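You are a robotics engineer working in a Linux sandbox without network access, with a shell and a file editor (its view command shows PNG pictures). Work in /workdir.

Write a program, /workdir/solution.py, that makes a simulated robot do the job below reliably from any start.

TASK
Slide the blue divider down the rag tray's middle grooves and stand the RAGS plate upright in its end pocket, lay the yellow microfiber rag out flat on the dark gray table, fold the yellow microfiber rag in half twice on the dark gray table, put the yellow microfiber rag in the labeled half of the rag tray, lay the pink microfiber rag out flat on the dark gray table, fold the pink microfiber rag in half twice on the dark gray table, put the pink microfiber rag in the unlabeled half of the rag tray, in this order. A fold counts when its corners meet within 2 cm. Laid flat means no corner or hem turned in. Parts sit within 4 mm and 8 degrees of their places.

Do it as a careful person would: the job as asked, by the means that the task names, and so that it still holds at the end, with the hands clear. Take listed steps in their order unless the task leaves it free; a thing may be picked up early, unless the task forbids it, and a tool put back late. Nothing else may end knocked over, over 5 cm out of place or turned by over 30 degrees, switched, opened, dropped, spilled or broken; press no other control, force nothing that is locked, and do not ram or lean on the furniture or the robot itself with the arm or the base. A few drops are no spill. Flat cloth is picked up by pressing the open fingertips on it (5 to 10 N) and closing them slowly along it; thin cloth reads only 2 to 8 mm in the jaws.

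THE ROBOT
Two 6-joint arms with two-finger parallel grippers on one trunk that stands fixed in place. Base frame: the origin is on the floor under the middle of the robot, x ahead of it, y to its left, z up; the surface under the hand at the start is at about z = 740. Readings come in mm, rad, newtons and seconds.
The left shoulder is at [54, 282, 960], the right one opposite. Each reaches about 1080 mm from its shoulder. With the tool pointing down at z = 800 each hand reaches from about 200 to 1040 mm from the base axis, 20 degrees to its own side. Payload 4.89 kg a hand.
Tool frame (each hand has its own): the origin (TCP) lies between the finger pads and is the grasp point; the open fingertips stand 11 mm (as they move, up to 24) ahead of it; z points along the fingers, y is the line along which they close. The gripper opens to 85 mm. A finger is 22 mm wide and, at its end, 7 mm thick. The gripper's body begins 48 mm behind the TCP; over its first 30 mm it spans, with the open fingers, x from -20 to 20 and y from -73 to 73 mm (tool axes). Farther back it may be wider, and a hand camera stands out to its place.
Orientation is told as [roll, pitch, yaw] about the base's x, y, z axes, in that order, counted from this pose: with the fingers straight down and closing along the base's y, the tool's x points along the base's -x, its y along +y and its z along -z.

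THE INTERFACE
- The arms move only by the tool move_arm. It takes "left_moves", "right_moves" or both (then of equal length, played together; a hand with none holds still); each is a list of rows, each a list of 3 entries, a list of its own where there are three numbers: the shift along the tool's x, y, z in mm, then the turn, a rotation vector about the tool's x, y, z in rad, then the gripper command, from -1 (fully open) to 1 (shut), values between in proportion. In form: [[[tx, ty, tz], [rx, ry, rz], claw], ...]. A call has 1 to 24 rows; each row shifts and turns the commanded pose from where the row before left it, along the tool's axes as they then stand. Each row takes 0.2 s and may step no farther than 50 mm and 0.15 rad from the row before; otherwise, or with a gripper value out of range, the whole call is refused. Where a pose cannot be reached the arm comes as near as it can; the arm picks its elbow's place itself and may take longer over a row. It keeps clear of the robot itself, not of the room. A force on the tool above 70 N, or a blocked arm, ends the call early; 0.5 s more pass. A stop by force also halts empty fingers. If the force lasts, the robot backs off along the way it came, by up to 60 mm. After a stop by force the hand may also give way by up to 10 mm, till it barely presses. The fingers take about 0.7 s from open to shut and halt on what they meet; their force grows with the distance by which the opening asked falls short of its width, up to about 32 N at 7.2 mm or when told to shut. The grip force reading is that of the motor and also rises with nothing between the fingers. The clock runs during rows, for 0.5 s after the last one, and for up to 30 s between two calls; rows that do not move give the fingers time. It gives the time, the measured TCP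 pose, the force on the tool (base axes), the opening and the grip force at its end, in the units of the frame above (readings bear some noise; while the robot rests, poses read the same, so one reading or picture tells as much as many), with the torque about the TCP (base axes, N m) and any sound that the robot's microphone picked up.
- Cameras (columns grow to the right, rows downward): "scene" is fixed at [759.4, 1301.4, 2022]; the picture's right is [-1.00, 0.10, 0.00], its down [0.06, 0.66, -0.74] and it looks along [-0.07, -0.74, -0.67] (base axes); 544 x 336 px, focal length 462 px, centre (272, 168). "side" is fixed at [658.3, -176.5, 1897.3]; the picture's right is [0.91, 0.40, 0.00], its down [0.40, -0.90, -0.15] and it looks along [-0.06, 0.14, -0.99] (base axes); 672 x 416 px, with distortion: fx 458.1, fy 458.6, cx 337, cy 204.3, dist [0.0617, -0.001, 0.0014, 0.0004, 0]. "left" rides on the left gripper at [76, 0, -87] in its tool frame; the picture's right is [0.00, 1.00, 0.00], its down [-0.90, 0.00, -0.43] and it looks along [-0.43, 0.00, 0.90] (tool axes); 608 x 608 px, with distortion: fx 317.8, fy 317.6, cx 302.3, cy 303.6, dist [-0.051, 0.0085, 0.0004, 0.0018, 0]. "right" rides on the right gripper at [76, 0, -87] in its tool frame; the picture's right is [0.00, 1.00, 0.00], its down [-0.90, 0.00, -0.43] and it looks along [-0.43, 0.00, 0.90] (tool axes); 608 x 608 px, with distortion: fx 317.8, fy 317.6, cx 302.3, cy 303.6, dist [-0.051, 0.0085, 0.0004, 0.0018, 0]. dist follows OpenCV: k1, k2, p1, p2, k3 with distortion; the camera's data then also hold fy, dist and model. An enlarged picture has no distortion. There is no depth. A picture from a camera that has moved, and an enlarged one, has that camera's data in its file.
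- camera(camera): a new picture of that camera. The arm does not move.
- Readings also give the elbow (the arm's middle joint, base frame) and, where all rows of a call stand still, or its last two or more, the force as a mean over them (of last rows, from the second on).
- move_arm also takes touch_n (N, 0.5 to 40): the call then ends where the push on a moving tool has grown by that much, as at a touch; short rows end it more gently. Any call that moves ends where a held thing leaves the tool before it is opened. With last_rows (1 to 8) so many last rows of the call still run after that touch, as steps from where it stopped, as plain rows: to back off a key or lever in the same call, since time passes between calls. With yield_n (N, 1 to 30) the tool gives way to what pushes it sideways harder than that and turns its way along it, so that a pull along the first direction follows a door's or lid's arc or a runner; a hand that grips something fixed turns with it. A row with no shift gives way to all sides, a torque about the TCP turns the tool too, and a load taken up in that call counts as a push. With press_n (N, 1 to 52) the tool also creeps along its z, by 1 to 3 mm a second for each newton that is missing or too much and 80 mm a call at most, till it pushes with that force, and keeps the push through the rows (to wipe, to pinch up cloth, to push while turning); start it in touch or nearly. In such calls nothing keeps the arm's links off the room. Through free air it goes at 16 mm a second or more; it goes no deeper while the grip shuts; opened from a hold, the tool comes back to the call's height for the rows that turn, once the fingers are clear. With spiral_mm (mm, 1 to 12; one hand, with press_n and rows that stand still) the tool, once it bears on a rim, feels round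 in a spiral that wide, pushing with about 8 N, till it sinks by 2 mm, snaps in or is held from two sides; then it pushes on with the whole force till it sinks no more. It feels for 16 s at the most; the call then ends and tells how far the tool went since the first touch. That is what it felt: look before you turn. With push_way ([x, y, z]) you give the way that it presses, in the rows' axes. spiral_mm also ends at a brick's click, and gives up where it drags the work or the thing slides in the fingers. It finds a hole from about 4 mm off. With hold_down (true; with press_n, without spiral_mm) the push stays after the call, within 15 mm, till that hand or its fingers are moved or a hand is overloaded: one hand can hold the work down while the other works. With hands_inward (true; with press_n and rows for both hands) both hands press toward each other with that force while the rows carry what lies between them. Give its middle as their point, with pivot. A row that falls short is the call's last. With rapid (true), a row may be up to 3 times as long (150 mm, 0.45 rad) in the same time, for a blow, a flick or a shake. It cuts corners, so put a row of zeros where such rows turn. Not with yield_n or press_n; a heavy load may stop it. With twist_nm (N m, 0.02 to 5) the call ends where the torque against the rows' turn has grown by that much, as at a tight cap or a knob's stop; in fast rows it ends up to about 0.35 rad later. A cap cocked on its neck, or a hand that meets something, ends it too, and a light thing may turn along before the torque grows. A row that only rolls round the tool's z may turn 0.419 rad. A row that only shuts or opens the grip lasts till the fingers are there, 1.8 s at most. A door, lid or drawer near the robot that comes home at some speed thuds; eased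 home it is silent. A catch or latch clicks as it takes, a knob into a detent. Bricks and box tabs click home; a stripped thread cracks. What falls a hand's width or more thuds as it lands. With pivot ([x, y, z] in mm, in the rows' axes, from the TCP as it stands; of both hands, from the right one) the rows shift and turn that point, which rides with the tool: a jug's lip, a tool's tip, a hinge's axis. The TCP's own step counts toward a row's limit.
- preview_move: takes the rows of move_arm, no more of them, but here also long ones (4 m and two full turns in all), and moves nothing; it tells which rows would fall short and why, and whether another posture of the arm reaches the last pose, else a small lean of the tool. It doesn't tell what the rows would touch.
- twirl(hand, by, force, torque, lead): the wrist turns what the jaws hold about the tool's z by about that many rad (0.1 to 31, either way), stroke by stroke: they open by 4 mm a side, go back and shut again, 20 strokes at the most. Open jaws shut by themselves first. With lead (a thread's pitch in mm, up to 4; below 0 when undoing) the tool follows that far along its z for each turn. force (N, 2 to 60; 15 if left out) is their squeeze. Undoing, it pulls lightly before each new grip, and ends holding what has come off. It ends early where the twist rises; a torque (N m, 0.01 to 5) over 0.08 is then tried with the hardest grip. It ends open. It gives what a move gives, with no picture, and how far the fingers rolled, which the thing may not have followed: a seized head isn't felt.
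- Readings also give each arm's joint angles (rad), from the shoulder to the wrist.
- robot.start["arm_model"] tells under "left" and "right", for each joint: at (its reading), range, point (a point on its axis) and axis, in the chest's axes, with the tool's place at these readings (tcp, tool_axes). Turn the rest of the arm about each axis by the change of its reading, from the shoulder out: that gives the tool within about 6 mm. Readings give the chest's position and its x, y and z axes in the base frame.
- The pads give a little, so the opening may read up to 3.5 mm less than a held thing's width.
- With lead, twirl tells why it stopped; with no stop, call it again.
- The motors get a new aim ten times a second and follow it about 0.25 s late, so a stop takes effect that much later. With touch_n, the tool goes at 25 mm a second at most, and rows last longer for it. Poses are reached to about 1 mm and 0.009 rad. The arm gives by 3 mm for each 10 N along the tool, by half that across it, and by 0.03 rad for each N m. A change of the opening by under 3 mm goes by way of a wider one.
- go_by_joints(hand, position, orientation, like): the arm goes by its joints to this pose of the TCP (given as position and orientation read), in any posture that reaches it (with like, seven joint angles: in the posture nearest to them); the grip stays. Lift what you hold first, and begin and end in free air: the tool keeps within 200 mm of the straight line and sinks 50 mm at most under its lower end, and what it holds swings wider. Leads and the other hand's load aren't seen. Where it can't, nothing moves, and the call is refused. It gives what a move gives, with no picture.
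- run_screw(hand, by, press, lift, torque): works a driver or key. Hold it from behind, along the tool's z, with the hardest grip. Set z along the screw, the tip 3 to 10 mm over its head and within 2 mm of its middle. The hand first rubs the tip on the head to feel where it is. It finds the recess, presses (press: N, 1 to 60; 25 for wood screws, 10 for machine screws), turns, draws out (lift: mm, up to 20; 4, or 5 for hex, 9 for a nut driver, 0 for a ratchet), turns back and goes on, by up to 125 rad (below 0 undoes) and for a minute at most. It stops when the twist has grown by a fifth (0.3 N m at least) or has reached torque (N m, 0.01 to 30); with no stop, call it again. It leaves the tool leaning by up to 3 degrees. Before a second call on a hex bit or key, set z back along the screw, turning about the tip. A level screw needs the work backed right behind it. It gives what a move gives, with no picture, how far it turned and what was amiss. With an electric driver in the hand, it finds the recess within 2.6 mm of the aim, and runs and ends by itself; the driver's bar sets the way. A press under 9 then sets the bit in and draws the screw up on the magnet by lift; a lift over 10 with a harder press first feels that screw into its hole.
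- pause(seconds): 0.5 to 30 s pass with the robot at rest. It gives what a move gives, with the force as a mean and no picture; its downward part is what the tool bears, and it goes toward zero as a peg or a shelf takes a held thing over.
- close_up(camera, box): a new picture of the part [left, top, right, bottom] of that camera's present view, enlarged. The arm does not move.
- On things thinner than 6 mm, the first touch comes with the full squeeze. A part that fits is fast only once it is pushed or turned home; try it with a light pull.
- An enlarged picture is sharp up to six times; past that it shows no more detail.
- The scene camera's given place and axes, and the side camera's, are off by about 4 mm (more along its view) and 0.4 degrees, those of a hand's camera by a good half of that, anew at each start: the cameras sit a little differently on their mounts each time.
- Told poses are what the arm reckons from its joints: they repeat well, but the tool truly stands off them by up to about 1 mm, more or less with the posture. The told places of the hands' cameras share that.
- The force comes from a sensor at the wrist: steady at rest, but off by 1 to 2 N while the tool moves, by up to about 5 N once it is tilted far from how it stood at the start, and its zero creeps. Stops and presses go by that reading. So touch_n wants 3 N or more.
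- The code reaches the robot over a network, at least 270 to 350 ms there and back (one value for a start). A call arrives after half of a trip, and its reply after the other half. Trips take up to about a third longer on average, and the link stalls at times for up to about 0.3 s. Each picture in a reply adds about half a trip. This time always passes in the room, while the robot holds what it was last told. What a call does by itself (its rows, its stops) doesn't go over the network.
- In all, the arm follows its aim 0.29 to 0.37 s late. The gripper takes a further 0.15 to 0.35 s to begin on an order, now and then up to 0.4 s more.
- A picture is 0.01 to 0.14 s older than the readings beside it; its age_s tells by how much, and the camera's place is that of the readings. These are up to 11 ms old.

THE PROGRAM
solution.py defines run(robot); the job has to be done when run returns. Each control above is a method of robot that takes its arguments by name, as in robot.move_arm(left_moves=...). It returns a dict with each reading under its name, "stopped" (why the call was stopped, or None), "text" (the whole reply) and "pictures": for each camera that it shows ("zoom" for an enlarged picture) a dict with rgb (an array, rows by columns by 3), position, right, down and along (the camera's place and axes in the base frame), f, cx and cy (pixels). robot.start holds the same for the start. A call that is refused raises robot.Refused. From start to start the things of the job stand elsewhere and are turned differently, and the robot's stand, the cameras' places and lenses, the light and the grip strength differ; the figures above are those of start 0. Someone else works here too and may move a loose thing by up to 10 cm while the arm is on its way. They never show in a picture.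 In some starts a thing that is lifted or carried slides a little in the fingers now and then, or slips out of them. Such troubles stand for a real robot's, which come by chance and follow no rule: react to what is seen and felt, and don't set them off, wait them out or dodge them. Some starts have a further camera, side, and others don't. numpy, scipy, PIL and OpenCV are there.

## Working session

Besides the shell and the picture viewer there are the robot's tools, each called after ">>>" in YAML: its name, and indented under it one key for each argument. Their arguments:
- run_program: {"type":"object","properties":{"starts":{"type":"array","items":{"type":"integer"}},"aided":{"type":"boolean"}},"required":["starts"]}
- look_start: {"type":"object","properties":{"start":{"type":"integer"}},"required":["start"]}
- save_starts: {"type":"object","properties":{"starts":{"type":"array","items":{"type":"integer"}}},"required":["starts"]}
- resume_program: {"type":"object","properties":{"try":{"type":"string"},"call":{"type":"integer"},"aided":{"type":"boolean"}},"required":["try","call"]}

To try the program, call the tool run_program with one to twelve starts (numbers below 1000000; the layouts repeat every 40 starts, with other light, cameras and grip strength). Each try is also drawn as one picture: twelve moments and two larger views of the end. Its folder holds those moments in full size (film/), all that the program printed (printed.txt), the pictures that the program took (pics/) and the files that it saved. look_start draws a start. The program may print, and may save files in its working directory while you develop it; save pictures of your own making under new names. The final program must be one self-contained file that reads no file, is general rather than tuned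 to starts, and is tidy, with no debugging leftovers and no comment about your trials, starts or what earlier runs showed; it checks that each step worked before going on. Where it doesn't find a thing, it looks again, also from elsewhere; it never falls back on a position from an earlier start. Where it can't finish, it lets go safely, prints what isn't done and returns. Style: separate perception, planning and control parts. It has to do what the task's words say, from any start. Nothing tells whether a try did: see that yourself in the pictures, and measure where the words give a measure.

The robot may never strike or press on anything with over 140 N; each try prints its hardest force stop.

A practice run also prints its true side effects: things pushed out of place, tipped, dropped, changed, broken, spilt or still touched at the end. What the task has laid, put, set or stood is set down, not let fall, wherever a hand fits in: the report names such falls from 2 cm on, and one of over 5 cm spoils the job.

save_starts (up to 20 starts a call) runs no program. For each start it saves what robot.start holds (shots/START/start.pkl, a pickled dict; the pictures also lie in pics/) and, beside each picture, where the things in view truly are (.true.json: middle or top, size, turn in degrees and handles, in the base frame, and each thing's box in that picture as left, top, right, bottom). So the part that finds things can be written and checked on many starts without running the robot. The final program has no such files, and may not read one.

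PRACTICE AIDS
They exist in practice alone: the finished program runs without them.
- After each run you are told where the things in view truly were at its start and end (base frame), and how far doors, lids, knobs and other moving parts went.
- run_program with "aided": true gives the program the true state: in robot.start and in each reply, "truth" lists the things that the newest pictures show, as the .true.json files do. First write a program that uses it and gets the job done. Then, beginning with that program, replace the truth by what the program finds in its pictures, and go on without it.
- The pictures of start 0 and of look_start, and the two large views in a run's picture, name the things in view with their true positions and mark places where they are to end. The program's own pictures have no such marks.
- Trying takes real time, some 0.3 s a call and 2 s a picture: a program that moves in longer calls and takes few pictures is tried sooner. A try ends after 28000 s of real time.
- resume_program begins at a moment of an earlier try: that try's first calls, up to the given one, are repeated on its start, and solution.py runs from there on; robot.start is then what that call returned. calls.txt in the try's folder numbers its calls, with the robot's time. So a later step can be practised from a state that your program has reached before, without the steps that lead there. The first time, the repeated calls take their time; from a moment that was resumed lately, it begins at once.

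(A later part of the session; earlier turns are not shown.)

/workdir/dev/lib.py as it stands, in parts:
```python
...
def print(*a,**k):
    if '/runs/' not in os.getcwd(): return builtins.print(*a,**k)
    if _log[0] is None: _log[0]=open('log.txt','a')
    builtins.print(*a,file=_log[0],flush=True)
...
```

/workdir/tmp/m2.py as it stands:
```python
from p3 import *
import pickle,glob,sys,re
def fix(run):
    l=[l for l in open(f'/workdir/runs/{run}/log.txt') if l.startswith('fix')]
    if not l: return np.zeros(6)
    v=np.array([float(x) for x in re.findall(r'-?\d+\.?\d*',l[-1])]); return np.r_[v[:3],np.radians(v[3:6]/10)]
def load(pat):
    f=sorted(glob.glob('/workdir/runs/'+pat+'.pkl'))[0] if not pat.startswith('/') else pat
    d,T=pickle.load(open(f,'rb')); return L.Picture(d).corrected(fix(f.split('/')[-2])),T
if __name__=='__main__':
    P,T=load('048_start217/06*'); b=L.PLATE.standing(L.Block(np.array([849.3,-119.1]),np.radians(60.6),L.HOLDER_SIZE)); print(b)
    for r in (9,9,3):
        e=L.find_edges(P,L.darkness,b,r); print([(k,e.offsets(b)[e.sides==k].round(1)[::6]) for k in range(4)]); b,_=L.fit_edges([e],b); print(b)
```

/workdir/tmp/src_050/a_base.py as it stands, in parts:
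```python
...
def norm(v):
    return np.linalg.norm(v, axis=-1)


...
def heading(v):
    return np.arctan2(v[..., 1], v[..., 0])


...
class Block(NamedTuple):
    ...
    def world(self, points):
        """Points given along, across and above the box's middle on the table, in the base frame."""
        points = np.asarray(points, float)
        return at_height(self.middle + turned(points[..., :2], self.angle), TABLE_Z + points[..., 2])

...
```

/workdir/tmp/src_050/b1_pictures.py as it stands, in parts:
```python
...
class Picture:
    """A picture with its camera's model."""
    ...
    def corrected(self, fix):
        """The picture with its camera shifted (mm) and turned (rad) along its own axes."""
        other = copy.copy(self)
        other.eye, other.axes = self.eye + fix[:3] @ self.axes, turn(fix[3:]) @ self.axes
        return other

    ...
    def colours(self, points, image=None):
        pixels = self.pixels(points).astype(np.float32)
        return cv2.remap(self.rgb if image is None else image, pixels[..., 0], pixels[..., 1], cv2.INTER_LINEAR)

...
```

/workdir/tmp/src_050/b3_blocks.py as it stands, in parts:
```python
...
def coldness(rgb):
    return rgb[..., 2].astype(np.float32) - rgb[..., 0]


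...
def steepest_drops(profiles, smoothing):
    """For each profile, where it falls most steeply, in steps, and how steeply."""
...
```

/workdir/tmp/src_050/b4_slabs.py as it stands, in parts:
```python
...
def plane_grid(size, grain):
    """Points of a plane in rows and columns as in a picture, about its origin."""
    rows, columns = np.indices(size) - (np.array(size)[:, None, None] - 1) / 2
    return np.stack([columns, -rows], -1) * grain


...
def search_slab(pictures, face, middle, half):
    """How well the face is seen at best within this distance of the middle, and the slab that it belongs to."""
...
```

View /workdir/v/a.png

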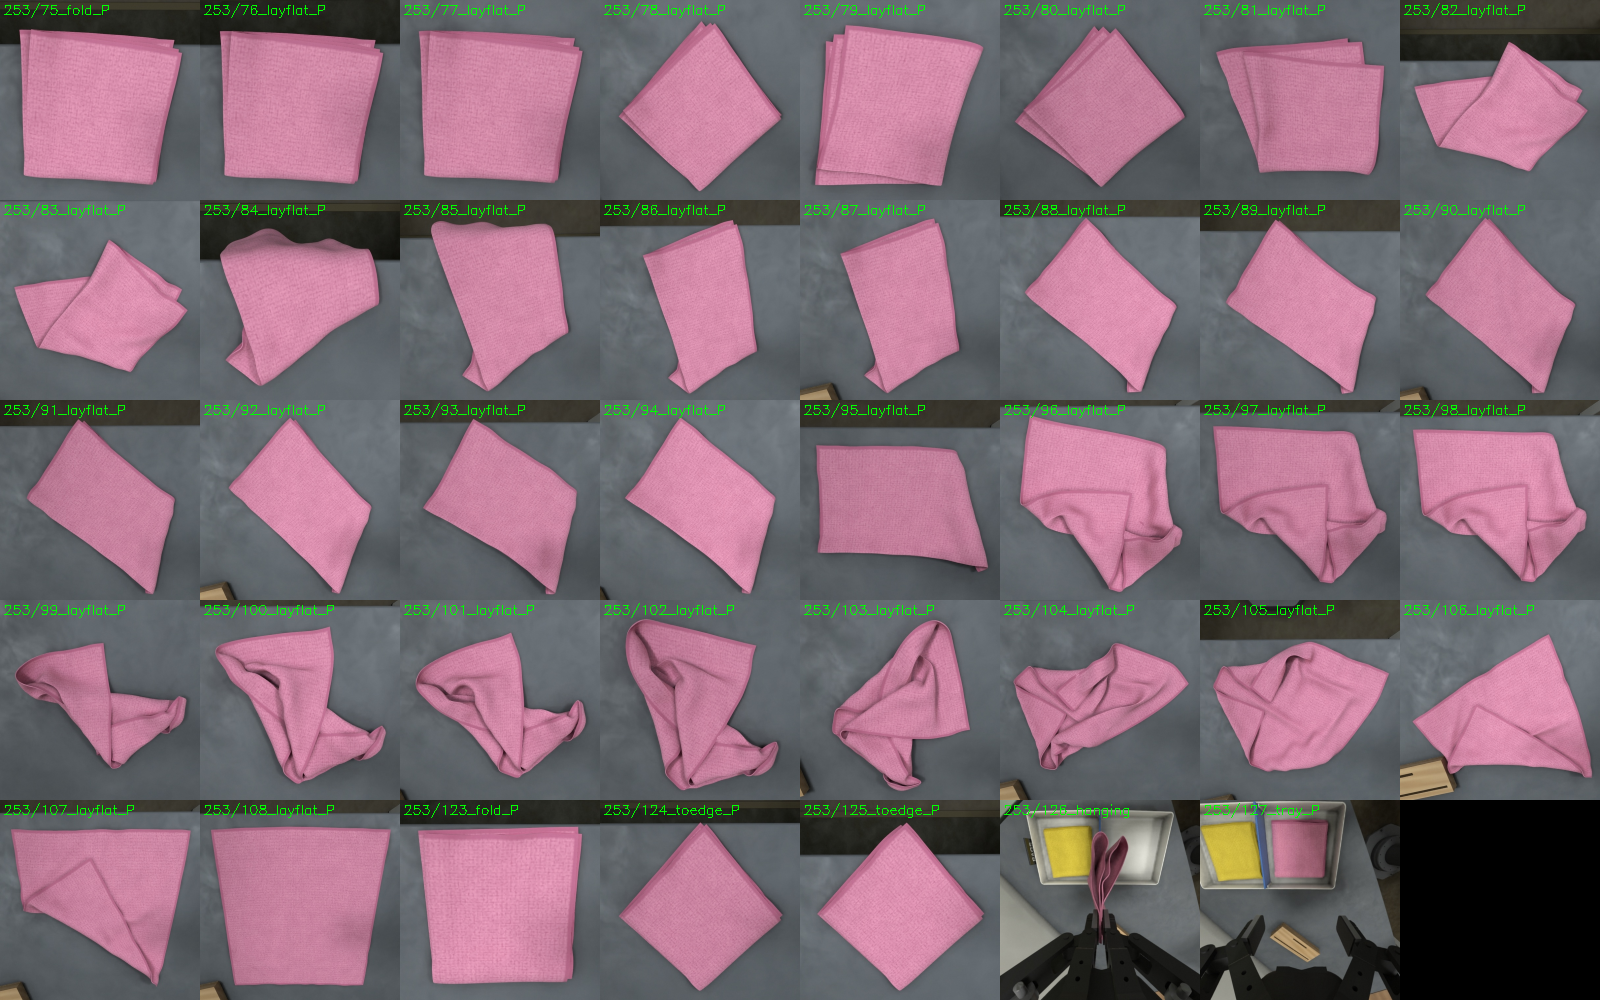

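```bash
cd /workdir; for n in 252 202 176 204 163; do echo == $n; grep -E "^  ended|^tray |^offset" runs/051_start$n/log.txt | head -24 | cut -c1-120 | tr '\n' '|' | sed 's/  */ /g' | cut -c1-1500; echo; done; python3 dev/jm.py 4 0.62 '051_start252/*stuck*' '051_start202/*stuck*'; sed -n 1,137p src/d0_part_plan.py | grep -n "def grip_pose" -A42
```

```text
== 252
offset 0.03| ended [ 2. -3. -40.] -4 [7. 1.] [-0.02, -0.02, -0.01]| ended [ -6. 0. -448.] 1 [1.2 3.4] [0.09, -0.04, -0.01]|tray (array([ 0.2, -0.4]), np.float64(-0.0))| ended [ -3. 5. -503.] -1 [-2.3 -5.4] [-0.02, -0.03, 0.02]| ended [ 4. -3. -356.] -2 [ 0.4 -2.2] [-0.02, 0.0, 0.0]|offset 0.27| ended [ -4. -5. -324.] 6 [2.4 1.8] [0.02, 0.01, 0.01]|tray (array([-0.2, -0.5]), np.float64(-0.02))| ended [ 4. -1. -501.] -5 [-0.5 -2.8] [0.07, -0.04, 0.02]| ended [ -6. -0. -355.] -1 [-3.6 -0.1] [-0.01, 0.03, -0.01]|tray (array([ 0.3, -0.2]), np.float64(-0.1))| ended [ 0. 3. -500.] -3 [ 3.7 -3.5] [-0.14, -0.04, 0.0]| ended [ -11. -4. -436.] -3 [-0.4 -2.8] [0.15, -0.09, 0.0]|tray (array([ 0.1, -0.2]), np.float64(-0.07))| ended [ -3. 4. -575.] 0 [-2.1 -4. ] [-0.11, -0.17, 0.03]| ended [ -5. 0. -428.] 3 [-3.6 -0.2] [0.1, -0.13, 0.01]| ended [ -6. -8. -360.] 3 [-2.8 0.4] [-0.08, -0.1, 0.02]|tray (array([ 0.5, -0.3]), np.float64(-0.06))| ended [ 4. 1. -501.] 6 [-1. 3.] [0.0, -0.08, 0.02]| ended [ -3. -6. -362.] 2 [-2.9 -4.6] [-0.04, -0.05, 0.01]|

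== 202
offset 0.1| ended [ -5. -4. -43.] 0 [-4. 2.] [0.01, 0.01, -0.02]| ended [ -8. 1. -421.] -1 [-2.2 -3.4] [-0.01, -0.03, 0.01]|tray (array([0.5, 0.1]), np.float64(-0.02))| ended [ 1. 6. -502.] -6 [ 4.2 -6.3] [0.06, 0.15, -0.01]| ended [ -1. -6. -366.] -1 [0.5 0.8] [-0.04, 0.03, -0.01]|tray (array([0.3, 0.1]), np.float64(-0.01))| ended [ -6. 0. -493.] 1 [-2.5 1.6] [-0.04, -0.02, 0.0]| ended [ -2. 4. -358.] 0 [-0. -0.] [-0.11, 0.0, 0.01]|tray (array([-0. , 0.3]), np.float64(-0.04))| ended [ -4. 4. -499.] 3 [-2.7 -4.2] [-0.03, -0.02, 0.0]| ended [ -5. -6. -363.] -1 [-4.7 -1.7] [-0.05, 0.15, 0.01]|tray (array([0.2, 0.3]), np.float64(-0.03))| ended [ 3. 10. -495.] 4 [-5.3 1. ] [-0.03, 0.0, 0.0]| ended [ 2. -2. -360.] 4 [2.8 0.6] [-0.1, 0.05, 0.01]| ended [ -3. -1. -358.] -1 [ 2.2 -0.2] [-0.07, 0.03, 0.01]|tray (array([0.1, 0.2]), np.float64(0.0))| ended [ 1. 1. -515.] -2 [ 1.5 -6.9] [0.02, 0.09, 0.01]| ended [ -7. -10. -367.] -1 [ 1.7 -1.1] [0.08, -0.11, -0.01]|tray (array([0.1, 0.4]), np.float64(-0.02))| ended [ 3. -5. -57.] -1 [-1.1 -1.7] [-0.04, 0.01, 0.01]|offset 0.31|tray (array([ 0. , -0.4]), np.float64(-0.1))| ended [-2. 2. 9.] 0 [-233.9 150.3] [-0.03, 0.12, -0.02]|

== 176
offset 0.41| ended [ 2. 4. -40.] 5 [ 0. -2.] [-0.13, 0.03, 0.01]| ended [ -6. -0. -398.] -1 [-1. -0.2] [-0.07, 0.13, 0.04]|tray (array([ 0.4, -0.2]), np.float64(0.04))| ended [ 0. 9. -500.] 2 [ 0.9 -4.9] [-0.01, 0.03, 0.02]| ended [ -6. 2. -362.] -1 [ 2.9 -4.6] [-0.08, 0.02, 0.03]|tray (array([0.3, 0.1]), np.float64(0.02))| ended [ -5. -3. -63.] 4 [-1.6 -2.3] [-0.07, -0.07, 0.03]|offset -0.26|tray (array([0.5, 0.2]), np.float64(0.1))| ended [-7. 2. -0.] 3 [-278.5 -50.1] [-0.01, 0.14, 0.04]| ended [ 4. -1. -100.] -2 [-2. -0.4] [-0.01, 0.0, 0.01]|

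== 204
offset -0.31| ended [ 0. 1. -46.] 3 [-5. -3.] [0.01, -0.03, 0.02]| ended [ -1. -4. -434.] -3 [2.2 2.8] [0.03, -0.07, 0.02]|tray (array([-0. , 0.7]), np.float64(0.05))| ended [ -1. 4. -61.] -4 [-4.8 -1.5] [-0.13, -0.02, 0.03]|offset -0.71|tray (array([-0.8, 0.5]), np.float64(0.14))| ended [ 2. -7. 4.] 2 [-87.1 261.9] [0.02, 0.0, 0.03]| ended [ -5. -4. -105.] 0 [-0. -0.] [-0.03, 0.03, 0.02]|

== 163
offset -0.24|tray (array([-0.1, 0.1]), np.float64(0.02))| ended [ -0. -2. -61.] 0 [4.6 4.5] [-0.06, 0.15, 0.01]|offset 0.23| ended [ -4. 9. -47.] 0 [-4. -4.] [0.0, -0.01, -0.02]| ended [ 1. -1. -384.] -2 [-3. 0.4] [0.0, -0.18, 0.0]|tray (array([-0.1, 0.2]), np.float64(-0.03))| ended [13. -5. 4.] 2 [ -34.5 -276.9] [-0.01, -0.06, 0.01]| ended [ 1. -5. -99.] 2 [4.2 1.5] [-0.01, -0.07, 0.0]|

90:def grip_pose(part, block, flip=0.0):
91-    """The upright hand that holds the part by the middle of its top edge."""
92-    return Pose(at_height(block.middle, TABLE_Z + block.size[2] - part.grip + tip_reach(part.thickness)),
93-                block.angle + flip, UPRIGHT, 0.0)
94-
95-
96-def corner_first(seat):
97-    """The plate goes into its pocket by one corner and is righted against that end, so that the other can't catch.
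98-
99-    Returns the poses over the pocket and with the corner in it, and the path that rights the plate."""
100-    way = seat.axes[:2, 0] * np.sign(seat.axes[:2, 0] @ (ARM_BASE["right"] - seat.point)[:2])
101-    corner = at_height(way * PLATE.length / 2, PLATE.grip - PART_HEIGHT - tip_reach(PLATE.thickness))
102-
103-    def pose(inward, up, tilt, rows=1):
104-        lean = way * tilt
105-        shift = at_height(-way * inward, up) + corner - turn(at_height(across(lean), 0)) @ corner
106-        return seat.but(point=seat.point + shift, lean=lean, rows=rows)
107-
108-    return pose(4, 53, 0.28), pose(4, 12, 0.28), [pose(-1.2, 12, 0.13, 4), pose(-0.5, 12, 0, 4)]
109-
110-
111-def reach_shift(pose, block, others, table):
112-    """The least shift of the block over free table that brings the pose, which goes with it, well within reach."""
113-    if posture("right", pose).spare_reach > 15:
114-        return None
115-    nearer = unit(ARM_BASE["right"][:2] - pose.point[:2])
116-    for distance, slew in itertools.product(range(10, 200, 10), (0, 0.4, -0.4, 0.8, -0.8, 1.1, -1.1)):
117-        shift = turned(nearer, slew) * distance
118-        outline = block.shifted(shift).outline
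119-        swept = hull(np.vstack([block.outline, outline]))
120-        if (posture("right", pose.but(point=pose.point + at_height(shift, 0))).spare_reach > 25
121-                and (abs(outline - table.middle) < table.half).all()
122-                and all(gap_between(swept, other.outline) > 4 for other in others)):
123-            return shift
124-    raise Trouble("there is no room to draw it nearer")
125-
126-
127-def plan_flips(part, standing, goal):
128-    """Whether the hand is turned round where it takes the part and where it puts it. The plate's front ends outward."""
129-    options = []
130-    for flips in itertools.product((0.0, np.pi), repeat=2):
131-        poses = [unwound("right", grip_pose(part, block, flip)) for block, flip in zip((standing, goal), flips)]
132-        if all(within_reach("right", pose) for pose in poses):
```

View /workdir/v/a.png

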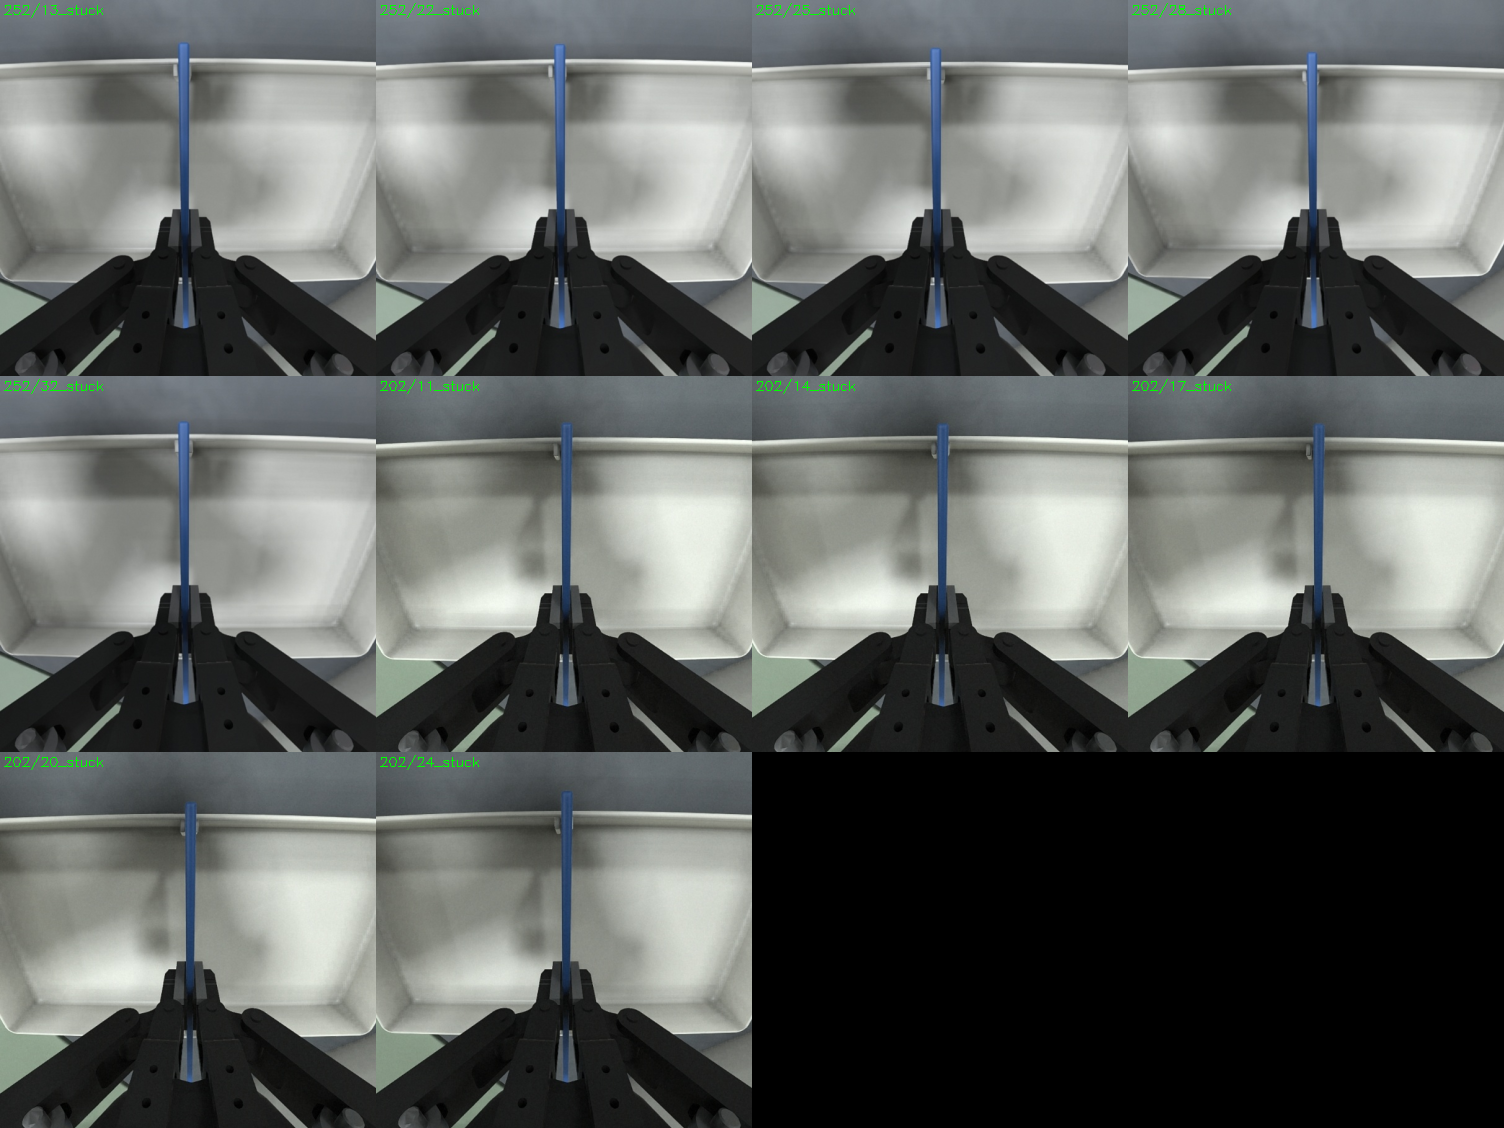

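```bash
cd /workdir/tmp; cat > m7.py <<'E'
from m2 import *
def lateral(P):
    # tool frame from camera
    ax=P.axes; y=ax[0]; z=0.9*ax[2]-0.43*ax[1]; z/=np.linalg.norm(z); x=np.cross(y,z)
    return x,y,z
for run in sys.argv[1:]:
  for d in sorted(glob.glob(f'/workdir/runs/{run}')):
    out=[]
    log=open(d+'/log.txt').read()
    for f in sorted(glob.glob(d+'/*_hover.pkl'),key=lambda f:int(f.split('/')[-1].split('_')[0])):
        dd,T=pickle.load(open(f,'rb')); P0=L.Picture(dd); P=P0.corrected(fix(d.split('/')[-1]))
        x,y,z=lateral(P0); tcp=P0.eye-76*x+87*z
        ys=np.arange(-8,8,0.1); res=[]
        for xs in (np.arange(25,40,1.),np.arange(75,90,1.)):
            pts=tcp+xs[:,None,None]*x+ys[None,:,None]*y+(-3.6)*z
            prof=P.colours(pts,L.coldness(P.rgb)).mean(0); 
            w=np.clip((prof-prof.min())/(np.ptp(prof))-0.35,0,0.3)
            res.append((w@ys/w.sum()) if np.ptp(prof)>25 else np.nan)
        if not np.isnan(res[1]): out.append(f"{f.split('/')[-1][:2]}:{res[0]:.1f},{res[1]:.1f}")
    sh=re.findall(r'divider short (\S+)',''.join(l for l in open('/workdir/tmp/results.txt') if l.startswith(d.split('/')[-1])))
    print(d.split('/')[-1],*out,sh, fix(d.split('/')[-1])[:3])
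E
python3 m7.py '051_start*' '048_start*'
```

```text
051_start163 07:0.6,0.6 ['0.1'] [ 0.5 -0.6  4. ]
051_start174 [] [1.4 0.1 1.5]
051_start176 10:0.1,0.3 13:0.1,0.3 ['44.0', '0.3'] [ 0.4  2.7 -0.5]
051_start202 10:0.3,0.2 13:0.3,0.2 16:0.3,0.2 19:0.3,0.2 23:0.3,0.2 26:0.3,0.2 ['44.2', '43.3', '43.9', '43.5', '45.5', '-0.3'] [-0.7 -1.4  0.9]
051_start204 10:1.0,1.0 ['0.1'] [ 3.3  2.  -1.9]
051_start219 04:0.6,0.6 ['1.5'] [ 2.2  1.8 -0.9]
051_start241 04:0.4,0.6 ['1.2'] [1.2 1.7 6.7]
051_start245 04:0.2,0.3 ['0.4'] [ 2.6 -2.5  0. ]
051_start247 04:0.1,0.1 ['0.7'] [-0.3 -1.8  2.6]
051_start250 [] [-0.   0.7 -5.8]
051_start252 12:0.2,0.1 21:0.2,0.1 24:0.2,0.1 27:0.3,0.2 31:0.2,0.1 ['44.3', '44.1', '44.0', '51.5', '44.1'] [ 1.6 -0.8 -0. ]
051_start253 04:-0.0,0.1 ['4.4'] [-0.9  1.5 -0.7]
048_start163 09:0.3,0.4 [] [ 0.1 -0.6  3.8]
048_start174 04:0.5,0.5 [] [2.  0.1 1.6]
048_start176 04:0.5,0.6 [] [ 0.9  2.5 -0.5]
048_start201 04:0.4,0.5 [] [-0.7 -0.2  3.1]
048_start202 04:0.3,0.4 [] [-0.5 -1.4  0.9]
048_start204 04:1.1,1.1 [] [ 3.4  2.1 -1.8]
048_start209 04:0.3,0.3 [] [-0.9  0.4  1.9]
048_start210 06:0.3,0.4 [] [-1.9  2.9  3.5]
048_start215 06:0.2,0.3 [] [ 0.3  0.1 -1.2]
048_start217 04:0.5,0.5 [] [ 0.8 -2.9  3.2]
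048_start218 06:-0.3,-0.1 [] [1.3 1.6 1.2]
048_start219 04:0.7,0.7 [] [ 2.4  2.2 -0.8]
```

```bash
cd /workdir/tmp; cat > m8.py <<'E'
from m2 import *
for run in sys.argv[1:]:
  for d in sorted(glob.glob(f'/workdir/runs/{run}')):
    for f in sorted(glob.glob(d+'/*_hover.pkl')+glob.glob(d+'/*_stuck.pkl'),key=lambda f:int(f.split('/')[-1].split('_')[0]))[:int(__import__('os').environ.get('K',6))]:
        dd,T=pickle.load(open(f,'rb')); P0=L.Picture(dd); P=P0.corrected(fix(d.split('/')[-1]))
        ax=P0.axes; y=ax[0]; z=0.903*ax[2]-0.43*ax[1]; z/=np.linalg.norm(z); x=np.cross(y,z); tcp=P0.eye-76*x+87*z
        t=T['tray divider']; tr=T['rag tray']
        if abs(t['centre'][2]-773)<2: continue
        offs=np.arange(-15,15,0.2); pts=np.array([[[94+a,b,-3.6] for a in offs] for b in (-0.7,0,0.7)])@np.array([x,y,z])+tcp
        prof=P.colours(pts,L.coldness(P.rgb)).mean(0); o=offs[0]+0.2*L.steepest_drops(prof[None],2.0)[0][0]
        print(d[-12:],f.split('/')[-1][:8],'yaw',round(np.degrees(L.heading(-x)),1),t['yaw'],'z',t['foot_top_z'],t['tilt'],'inhand',((np.array(t['centre'])-tcp)@np.array([x,y,z]).T).round(1),'seen',round(o,1),'tray',((np.array(tr['centre'])-tcp)@np.array([x,y]).T).round(1))
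E
python3 m8.py 051_start202 051_start252 051_start176; K=2 python3 m8.py 048_start202 048_start176 051_start245 051_start219
```

```text
051_start202 10_hover yaw -32.0 -32.0 z [831.0, 891.0] 179 inhand [-1.2 -0.9 24.1] seen -1.2 tray [ 0.2 -5.1]
051_start202 11_stuck yaw -33.0 -33.0 z [788.0, 846.0] 180 inhand [-2.  -0.2 24.4] seen -1.2 tray [-2.4 -6.3]
051_start202 13_hover yaw -32.5 -33.0 z [832.0, 890.0] 180 inhand [-2.1 -0.8 23.8] seen -1.5 tray [-0.2 -5.6]
051_start202 14_stuck yaw -32.5 -33.0 z [787.0, 846.0] 180 inhand [-1.7 -0.  23.4] seen -1.5 tray [-1.6 -5.9]
051_start202 16_hover yaw -32.5 -33.0 z [831.0, 890.0] 180 inhand [-1.9 -0.8 24.5] seen -1.6 tray [ 0.5 -5.1]
051_start202 17_stuck yaw -32.5 -33.0 z [788.0, 846.0] 180 inhand [-1.6 -0.1 24.1] seen -1.6 tray [-2.2 -7.1]
051_start252 12_hover yaw -53.6 -54.0 z [832.0, 890.0] 180 inhand [ 0.7  0.3 24.1] seen 0.2 tray [ 0.4 -5.5]
051_start252 13_stuck yaw -54.1 -54.0 z [788.0, 848.0] 179 inhand [ 1.3  0.1 23.4] seen 0.2 tray [ 0.1 -5.9]
051_start252 21_hover yaw -53.8 -54.0 z [832.0, 891.0] 180 inhand [ 0.6 -0.3 24.1] seen -0.2 tray [ 1.4 -6.2]
051_start252 22_stuck yaw -54.3 -54.0 z [788.0, 847.0] 180 inhand [-0.1  0.6 23.9] seen -0.2 tray [-0.5 -6. ]
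051_start252 24_hover yaw -53.7 -54.0 z [830.0, 889.0] 180 inhand [-0.2  0.1 24.4] seen -1.3 tray [ 1.  -4.7]
051_start252 25_stuck yaw -54.2 -54.0 z [787.0, 846.0] 180 inhand [-0.   0.1 24.9] seen -1.4 tray [-1.7 -4.7]
051_start176 10_hover yaw 10.0 10.0 z [832.0, 891.0] 180 inhand [ 0.1 -0.7 24.2] seen -0.5 tray [ 0.4 -5.3]
051_start176 11_stuck yaw 10.5 11.0 z [788.0, 846.0] 180 inhand [-0.3 -0.3 24. ] seen -0.5 tray [-0.2 -6.6]
051_start176 13_hover yaw 10.0 10.0 z [831.0, 889.0] 180 inhand [-0.1 -0.7 24.9] seen -1.4 tray [ 1.1 -5.8]
048_start202 04_hover yaw -32.6 -33.0 z [829.0, 889.0] 1 inhand [-0.1 -0.1 25.6] seen -0.6 tray [-0.4 -6.3]
048_start176 04_hover yaw 10.0 -170.0 z [829.0, 888.0] 0 inhand [ 0.2 -0.1 25.8] seen -0.4 tray [ 0.6 -5.7]
051_start245 04_hover yaw -9.8 -10.0 z [830.0, 888.0] 0 inhand [ 0.6 -0.7 24.5] seen -0.4 tray [ 1.4 -3.6]
051_start219 04_hover yaw -62.0 -62.0 z [829.0, 887.0] 0 inhand [ 0.2  0.2 25.3] seen -0.8 tray [-0.3 -4.5]
```

```bash
cd /workdir/tmp; K=1 python3 m8.py 051_start204; cat > m9.py <<'E'
from m2 import *
import cv2
ims=[]
for pat in sys.argv[1:]:
  for f in sorted(glob.glob('/workdir/runs/'+pat+'.pkl'))[:2]:
    P,T=load(f); t=T['tray divider']
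    s,b=L.search_slab([P],L.BLUE_FACE,np.array(t['centre'][:2]),240)
    g=L.plane_grid((72*4,204*4),0.25); im=P.colours(b.world(g)); im=np.clip(im*1.6,0,255).astype(np.uint8)
    cv2.putText(im,f[18:-4]+f' {s:.2f}',(40,150),0,0.6,(0,255,0)); ims.append(im); print(f[18:],t['tilt'],t['yaw'],round(np.degrees(b.angle)))
ims+= [ims[0]*0]*(len(ims)%2)
cv2.imwrite('/workdir/v/a.png',np.vstack([np.hstack(ims[i:i+2]) for i in range(0,len(ims),2)])[...,::-1])
E
python3 m9.py '051_start202/*close_divider' '051_start252/*close_divider' '051_start176/*close_divider' '051_start204/*close_divider' '051_start174/1*close_divider' '051_start250/1*close_divider'
```

```text
051_start204 10_hover yaw -71.6 109.0 z [832.0, 890.0] 0 inhand [ 2.3 -0.7 23.8] seen 1.1 tray [1.1 3.4]
start202/06_close_divider.pkl 90 -41.0 139
start252/08_close_divider.pkl 97 -22.0 -22
start252/18_close_divider.pkl 180 33.0 -146
start176/06_close_divider.pkl 97 -125.0 -126
start204/06_close_divider.pkl 88 -63.0 118
start174/10_close_divider.pkl 51 -54.0 126
start174/12_close_divider.pkl 51 -54.0 126
start250/10_close_divider.pkl 52 -114.0 -129
start250/14_close_divider.pkl 52 -114.0 -114
```

View /workdir/v/a.png

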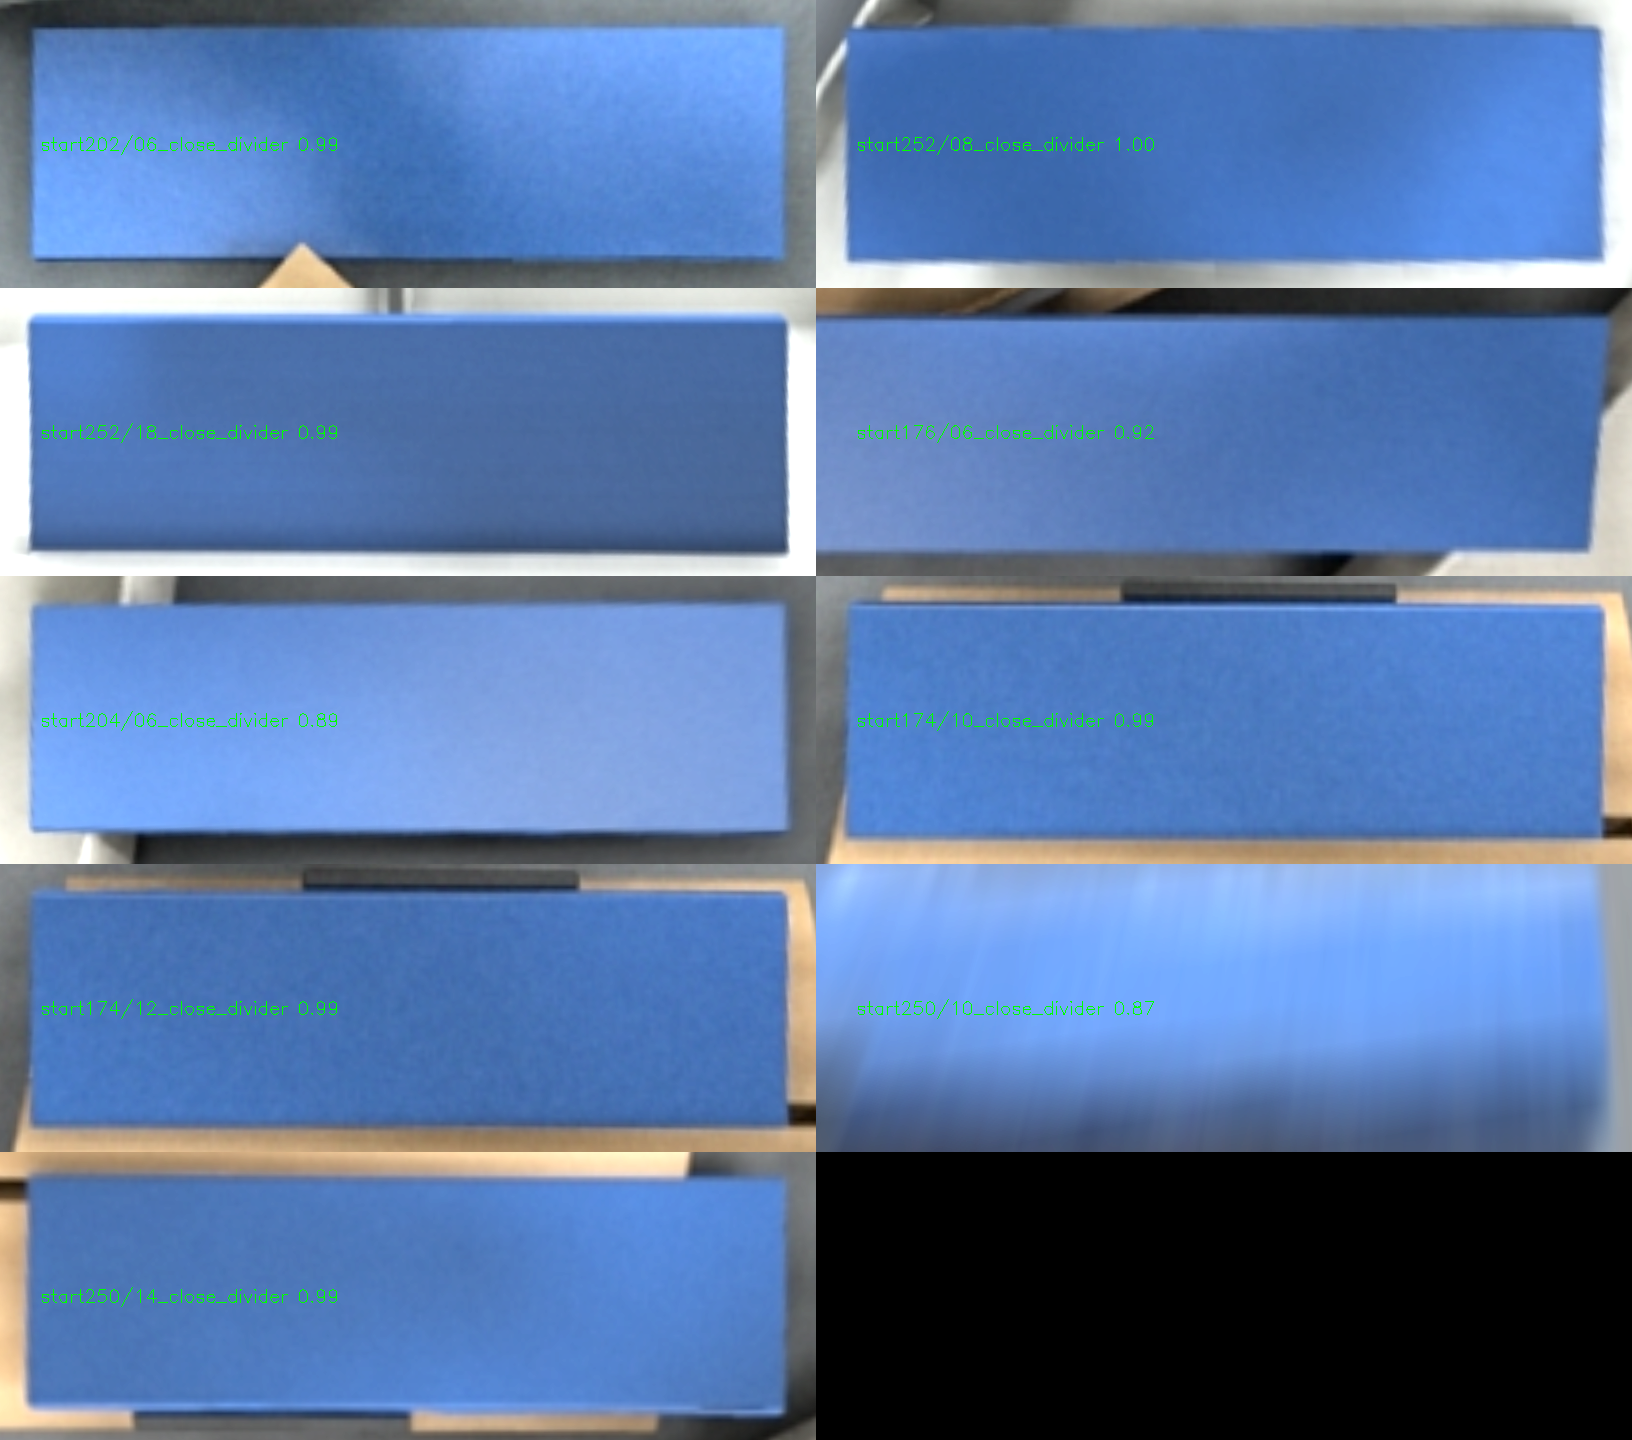

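```bash
cd /workdir; grep -n -m1 -B9 "RETRY install no clear" runs/051_start241/log.txt | cut -c1-200; echo; grep -m1 -B8 -A1 "its limit" runs/051_start250/log.txt | cut -c1-200; echo;  grep -m1 -B5 -A1 "its limit" runs/051_start219/log.txt | cut -c1-200; echo; grep -B3 "take_lying.*left the tool\|pinch_up.*left the tool" runs/051_start253/log.txt | cut -c1-200; grep -B4 "RETRY install stopped" runs/051_start25[23]/log.txt | cut -c19-200; sed -n 1,24p src/d0_part_plan.py; sed -n 38,88p src/d0_part_plan.py
```

```text
60-[112.9 #54] drag:1508 n=8 l [481, 430, 1000] F[-0.6, 0.1, -0.1] w85.2 r [773, -171, 846] F[-0.3, 0.1, 0.0] w0.0
61-[114.3 #55] drag:1509 n=2 r [773, -170, 777] F[0.6, 0.5, 1.6] w0.0
62-[116.3 #56] drag:1510 n=5 press_n r [774, -171, 770] F[0.6, -0.4, 1.0] w0.0
63-[119.0 #57] drag:1512 n=8 press_n r [752, -134, 768] F[1.5, -1.8, 5.3] w0.0
64-[120.3 #58] rub:1517 n=2 r [752, -134, 836] F[0.3, -0.4, 0.5] w0.0
65-[122.6 #59] look_from:1503 n=6 l [480, 430, 1001] F[-0.3, 0.4, 0.0] w85.2 r [850, -171, 1020] F[0.1, -0.2, 0.6] w85.2
66-TOP 241 11_search_plate
67-slab 0.98 [ 759.8 -146.2  747.4] [-0.1  0.1 10. ]
68-[128.7 #61] look_from:1503 n=5 l [480, 430, 1000] F[-0.3, 0.7, 0.1] w85.2 r [760, -147, 863] F[0.4, 0.1, 1.0] w85.2
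69:RETRY install no clear way for the arms

[104.8 #51] rub:1517 n=2 r [966, -383, 859] F[0.2, -0.8, -0.2] w0.0
[107.1 #52] look_from:1503 n=6 l [480, 430, 1000] F[0.1, -0.1, -0.2] w85.2 r [929, -286, 1014] F[-0.2, -0.8, 0.2] w85.2
TOP 250 09_search_divider
slab 0.99 [ 907.6 -276.9  785.6] [-0.2 -5.9 -8.1]
[115.4 #54] look_from:1503 n=5 l [480, 430, 1000] F[0.0, -0.3, -0.3] w85.2 r [818, -240, 900] F[1.1, -2.2, 0.8] w85.2
TOP 250 10_close_divider
slab 0.87 [1029.2 -414.6  686.7] [ 1.5  5.9 -7.9]
[122.1 #56] drag:1508 n=6 l [480, 430, 1000] F[0.1, 0.0, 0.2] w85.2 r [1023, -415, 792] F[0.3, -0.7, 0.7] w0.0
[123.5 #57] drag:1509 n=2 r [1023, -415, 765] F[-1.3, -0.6, 3.8] w0.0 stopped in row 2 (right hand): the force on the tool passed its limit at 70 N (the readings are from after the stop); the commande
RETRY install stopped in row 2 (right hand): the force on the tool passed its limit at 70 N (the readings are from after the stop); the commanded pose is now the measured one

flat? [223.2 193.6 321.1 319.1] [ 5.  19.8  2.7 58.6] 0.736 0.67
draw 2.6 268 [   1.3 -266.7] 6 6 -0.0 True True 0
clamps [404.06, 390.0, 25.0, -1.57, -0.45, 0.4, -0.2] [404.06, 150.0, 25.0, 1.57, -0.1, 0.7, -0.2]
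[623.7 #278] drag:1508 n=10 l [467, 378, 840] F[-0.1, -0.3, 0.0] w0.0 r [471, 164, 840] F[0.6, -1.4, -0.4] w0.0
[625.1 #279] drag:1509 n=2 l [467, 378, 771] F[0.1, -0.2, 0.4] w0.0 r [470, 163, 770] F[0.2, -0.3, 0.0] w0.0
[627.7 #280] drag:1510 n=5 press_n l [468, 378, 766] F[0.9, -0.4, 1.7] w0.0 r [469, 164, 766] F[-0.2, -1.6, 2.6] w0.0 stopped in row 5 (left hand): the force on the tool passed its limit at 70 N (the 
RETRY go_on stopped in row 5 (left hand): the force on the tool passed its limit at 70 N (the readings are from after the stop); the commanded pose is now the measured one

[154.0 #71] pinch_up:1773 n=10 touch_n r [870, -513, 760] F[-0.3, 0.7, 0.9] w72.5 stopped in row 10 (right hand): the force on the tool changed by as much as was asked; the commanded pose now lies on 
[156.9 #72] pinch_up:1776 n=9 r [869, -513, 764] F[0.1, 0.9, 2.4] w58.0
[159.6 #73] pinch_up:1779 n=8 r [869, -513, 884] F[-0.3, 0.6, -0.5] w54.7 heard: thud
[160.7 #74] take_lying:1788 n=22 l [480, 430, 999] F[0.0, 0.2, -0.7] w85.1 r [870, -513, 884] F[0.2, 0.7, -0.4] w54.7 stopped in row 1 (right hand): the held thing left the tool; the commanded pose is
--
[213.7 #96] pinch_up:1776 n=9 r [854, -502, 764] F[-0.4, 0.2, 3.0] w58.0
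[216.4 #97] pinch_up:1779 n=8 r [853, -503, 884] F[0.0, 1.2, -0.1] w58.0
[221.7 #98] take_lying:1788 n=21 l [480, 430, 1000] F[0.4, 0.3, -0.5] w85.1 r [600, 1, 887] F[0.9, 0.4, -0.8] w58.0
[223.4 #99] take_lying:1792 n=5 r [552, 0, 852] F[0.3, 0.7, 0.4] w54.7 stopped in row 5 (right hand): the held thing left the tool; the commanded pose is now the measured one
log.txt-[184.5 #87] grip_anew:1853 n=9 r [691, -286, 798] F[-0.6, -0.7, 0.6] w4.1
log.txt-[186.2 #88] grip_anew:1854 n=4 r [692, -288, 827] F[0.0, 0.4, 0.2] w4.1
log.txt-TOP 252 14_anew_divider
log.txt-[189.1 #90] look_from:1503 n=14 l [480, 430, 1000] F[0.6, -0.1, -0.6] w85.1 r [692, -287, 870] F[-0.5, 0.8, 0.5] w0.0 stopped in row 8 (right hand): the held thing left the t
log.txt:RETRY install stopped in row 8 (right hand): the held thing left the tool; the commanded pose is now the measured one

log.txt-[154.0 #71] pinch_up:1773 n=10 touch_n r [870, -513, 760] F[-0.3, 0.7, 0.9] w72.5 stopped in row 10 (right hand): the force on the tool changed by as much as was asked; the c
log.txt-[156.9 #72] pinch_up:1776 n=9 r [869, -513, 764] F[0.1, 0.9, 2.4] w58.0
log.txt-[159.6 #73] pinch_up:1779 n=8 r [869, -513, 884] F[-0.3, 0.6, -0.5] w54.7 heard: thud
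log.txt-[160.7 #74] take_lying:1788 n=22 l [480, 430, 999] F[0.0, 0.2, -0.7] w85.1 r [870, -513, 884] F[0.2, 0.7, -0.4] w54.7 stopped in row 1 (right hand): the held thing left the t
log.txt:RETRY install stopped in row 1 (right hand): the held thing left the tool; the commanded pose is now the measured one

log.txt-[213.7 #96] pinch_up:1776 n=9 r [854, -502, 764] F[-0.4, 0.2, 3.0] w58.0
log.txt-[216.4 #97] pinch_up:1779 n=8 r [853, -503, 884] F[0.0, 1.2, -0.1] w58.0
log.txt-[221.7 #98] take_lying:1788 n=21 l [480, 430, 1000] F[0.4, 0.3, -0.5] w85.1 r [600, 1, 887] F[0.9, 0.4, -0.8] w58.0
log.txt-[223.4 #99] take_lying:1792 n=5 r [552, 0, 852] F[0.3, 0.7, 0.4] w54.7 stopped in row 5 (right hand): the held thing left the tool; the commanded pose is now the measured one
log.txt:RETRY install stopped in row 5 (right hand): the held thing left the tool; the commanded pose is now the measured one


# ---------------------------------------------------------------- planning: looking, sliding and the flat parts

WIDE_VIEWS = [{h: Pose(np.array([x, SIDE[h] * y, 1180.0]), 0.0, AHEAD * 0.2) for h in HANDS}
              for x, y in ((560, 300), (620, 380), (500, 240))]


def held_at(hand, xy, height, yaw, lean=UPRIGHT, opening=0.0, rows=1):
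    return reaching(hand, lambda more: tips_at(xy, height, yaw, lean + more, opening, rows))


def viewpoint(hand, target, distance, yaw=0.0):
    """The open hand that points at the target from this far, as upright as its reach allows."""
    return reaching(hand, lambda lean: Pose(target - Pose(None, yaw, lean).axes[:, 2] * distance, yaw, lean))


def overhead(hand, point, distance, yaw):
    """The viewpoint, at about this yaw, that has the camera over the point."""
    poses = [viewpoint(hand, point + at_height(direction(yaw + slew) * CAMERA_AHEAD, 0), distance, yaw + slew)
             for slew in (0, 0.35, -0.35)]
    return next((pose for pose in poses if within_reach(hand, pose)), poses[0])



def lookouts(table):
    """Hands and viewpoints from which all of the table is seen."""
    for x, y in ((260, -330), (340, -30), (260, 330), (400, -400), (400, 330), (160, 30)):
        hand = "left" if y > 0 else "right"
        yield hand, viewpoint(hand, at_height([table.front + x, y], TABLE_Z), 400)


def standing_at(hand, xy, yaw, opening, splay=0.0):
    """Open fingertips that stand level just over the table; the wrist leans only across their closing line."""
    sideways = direction(yaw)
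    lean = reaching(hand, lambda more: tips_at(xy, 70, yaw, sideways * splay + more, opening), sideways).lean
    return tips_at(xy, 6, yaw, lean, opening)


def both_ways(way):
    """The two yaws at which the fingers close along this way, the smaller first."""
    return sorted(wrap(closing_along(way) + np.array([0, np.pi])), key=abs)


def slide_path(hand, places, swing, line):
    """Open fingertips, set down along this line, shift a thing to the second place, turn it and shift it on."""
    start, pivot, goal = places
    stops = ([(xy, 0) for xy in np.linspace(start, pivot, 3)]
             + [(pivot, twist) for twist in np.linspace(0, swing, 2 + int(abs(swing) / 0.4))[1:]] + [(goal, swing)])
    paths = [[standing_at(hand, xy, yaw + twist, 84) for xy, twist in stops] for yaw in both_ways(line)]
    return min((path for path in paths if followable(hand, path)), default=None,
               key=lambda path: abs(path[0].yaw + path[-1].yaw))


def upright_slide(hand, places, swing, line):
    """Of the slides with the fingertips more or less along this line, one that leans little; or None."""
    paths = [(abs(slew) / 4, slide_path(hand, places, swing, turned(line, slew))) for slew in (0, 0.8, -0.8, 1.6)]
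    costs = [(cost + max(norm(pose.lean) for pose in path), path) for cost, path in paths if path]
    return min(costs, key=lambda option: option[0])[1] if costs else None


def shift_path(block, goal):
    """Open fingertips, set on the holder between its parts or on the tray's floor, take it to the goal."""
    if block.size is HOLDER_SIZE:
        spots, height, lines = [[0, 6, 0]], HOLDER_SIZE[2], [0]
    else:
        spots, height, lines = [[96, 0, 0], [-96, 0, 0]], 3, [0, np.pi / 2]
    spot = min(spots, key=lambda spot: norm(block.world(spot) - ARM_BASE["right"]))
    start, end = block.world(spot)[:2], goal.world(spot)[:2]
    for line in lines:
        path = slide_path("right", (start, end, end), wrap(goal.angle - block.angle), direction(block.angle + line))
        if path:
            return [pose.raised(height) for pose in path]
    raise Trouble("it is too far away to be drawn nearer")
```

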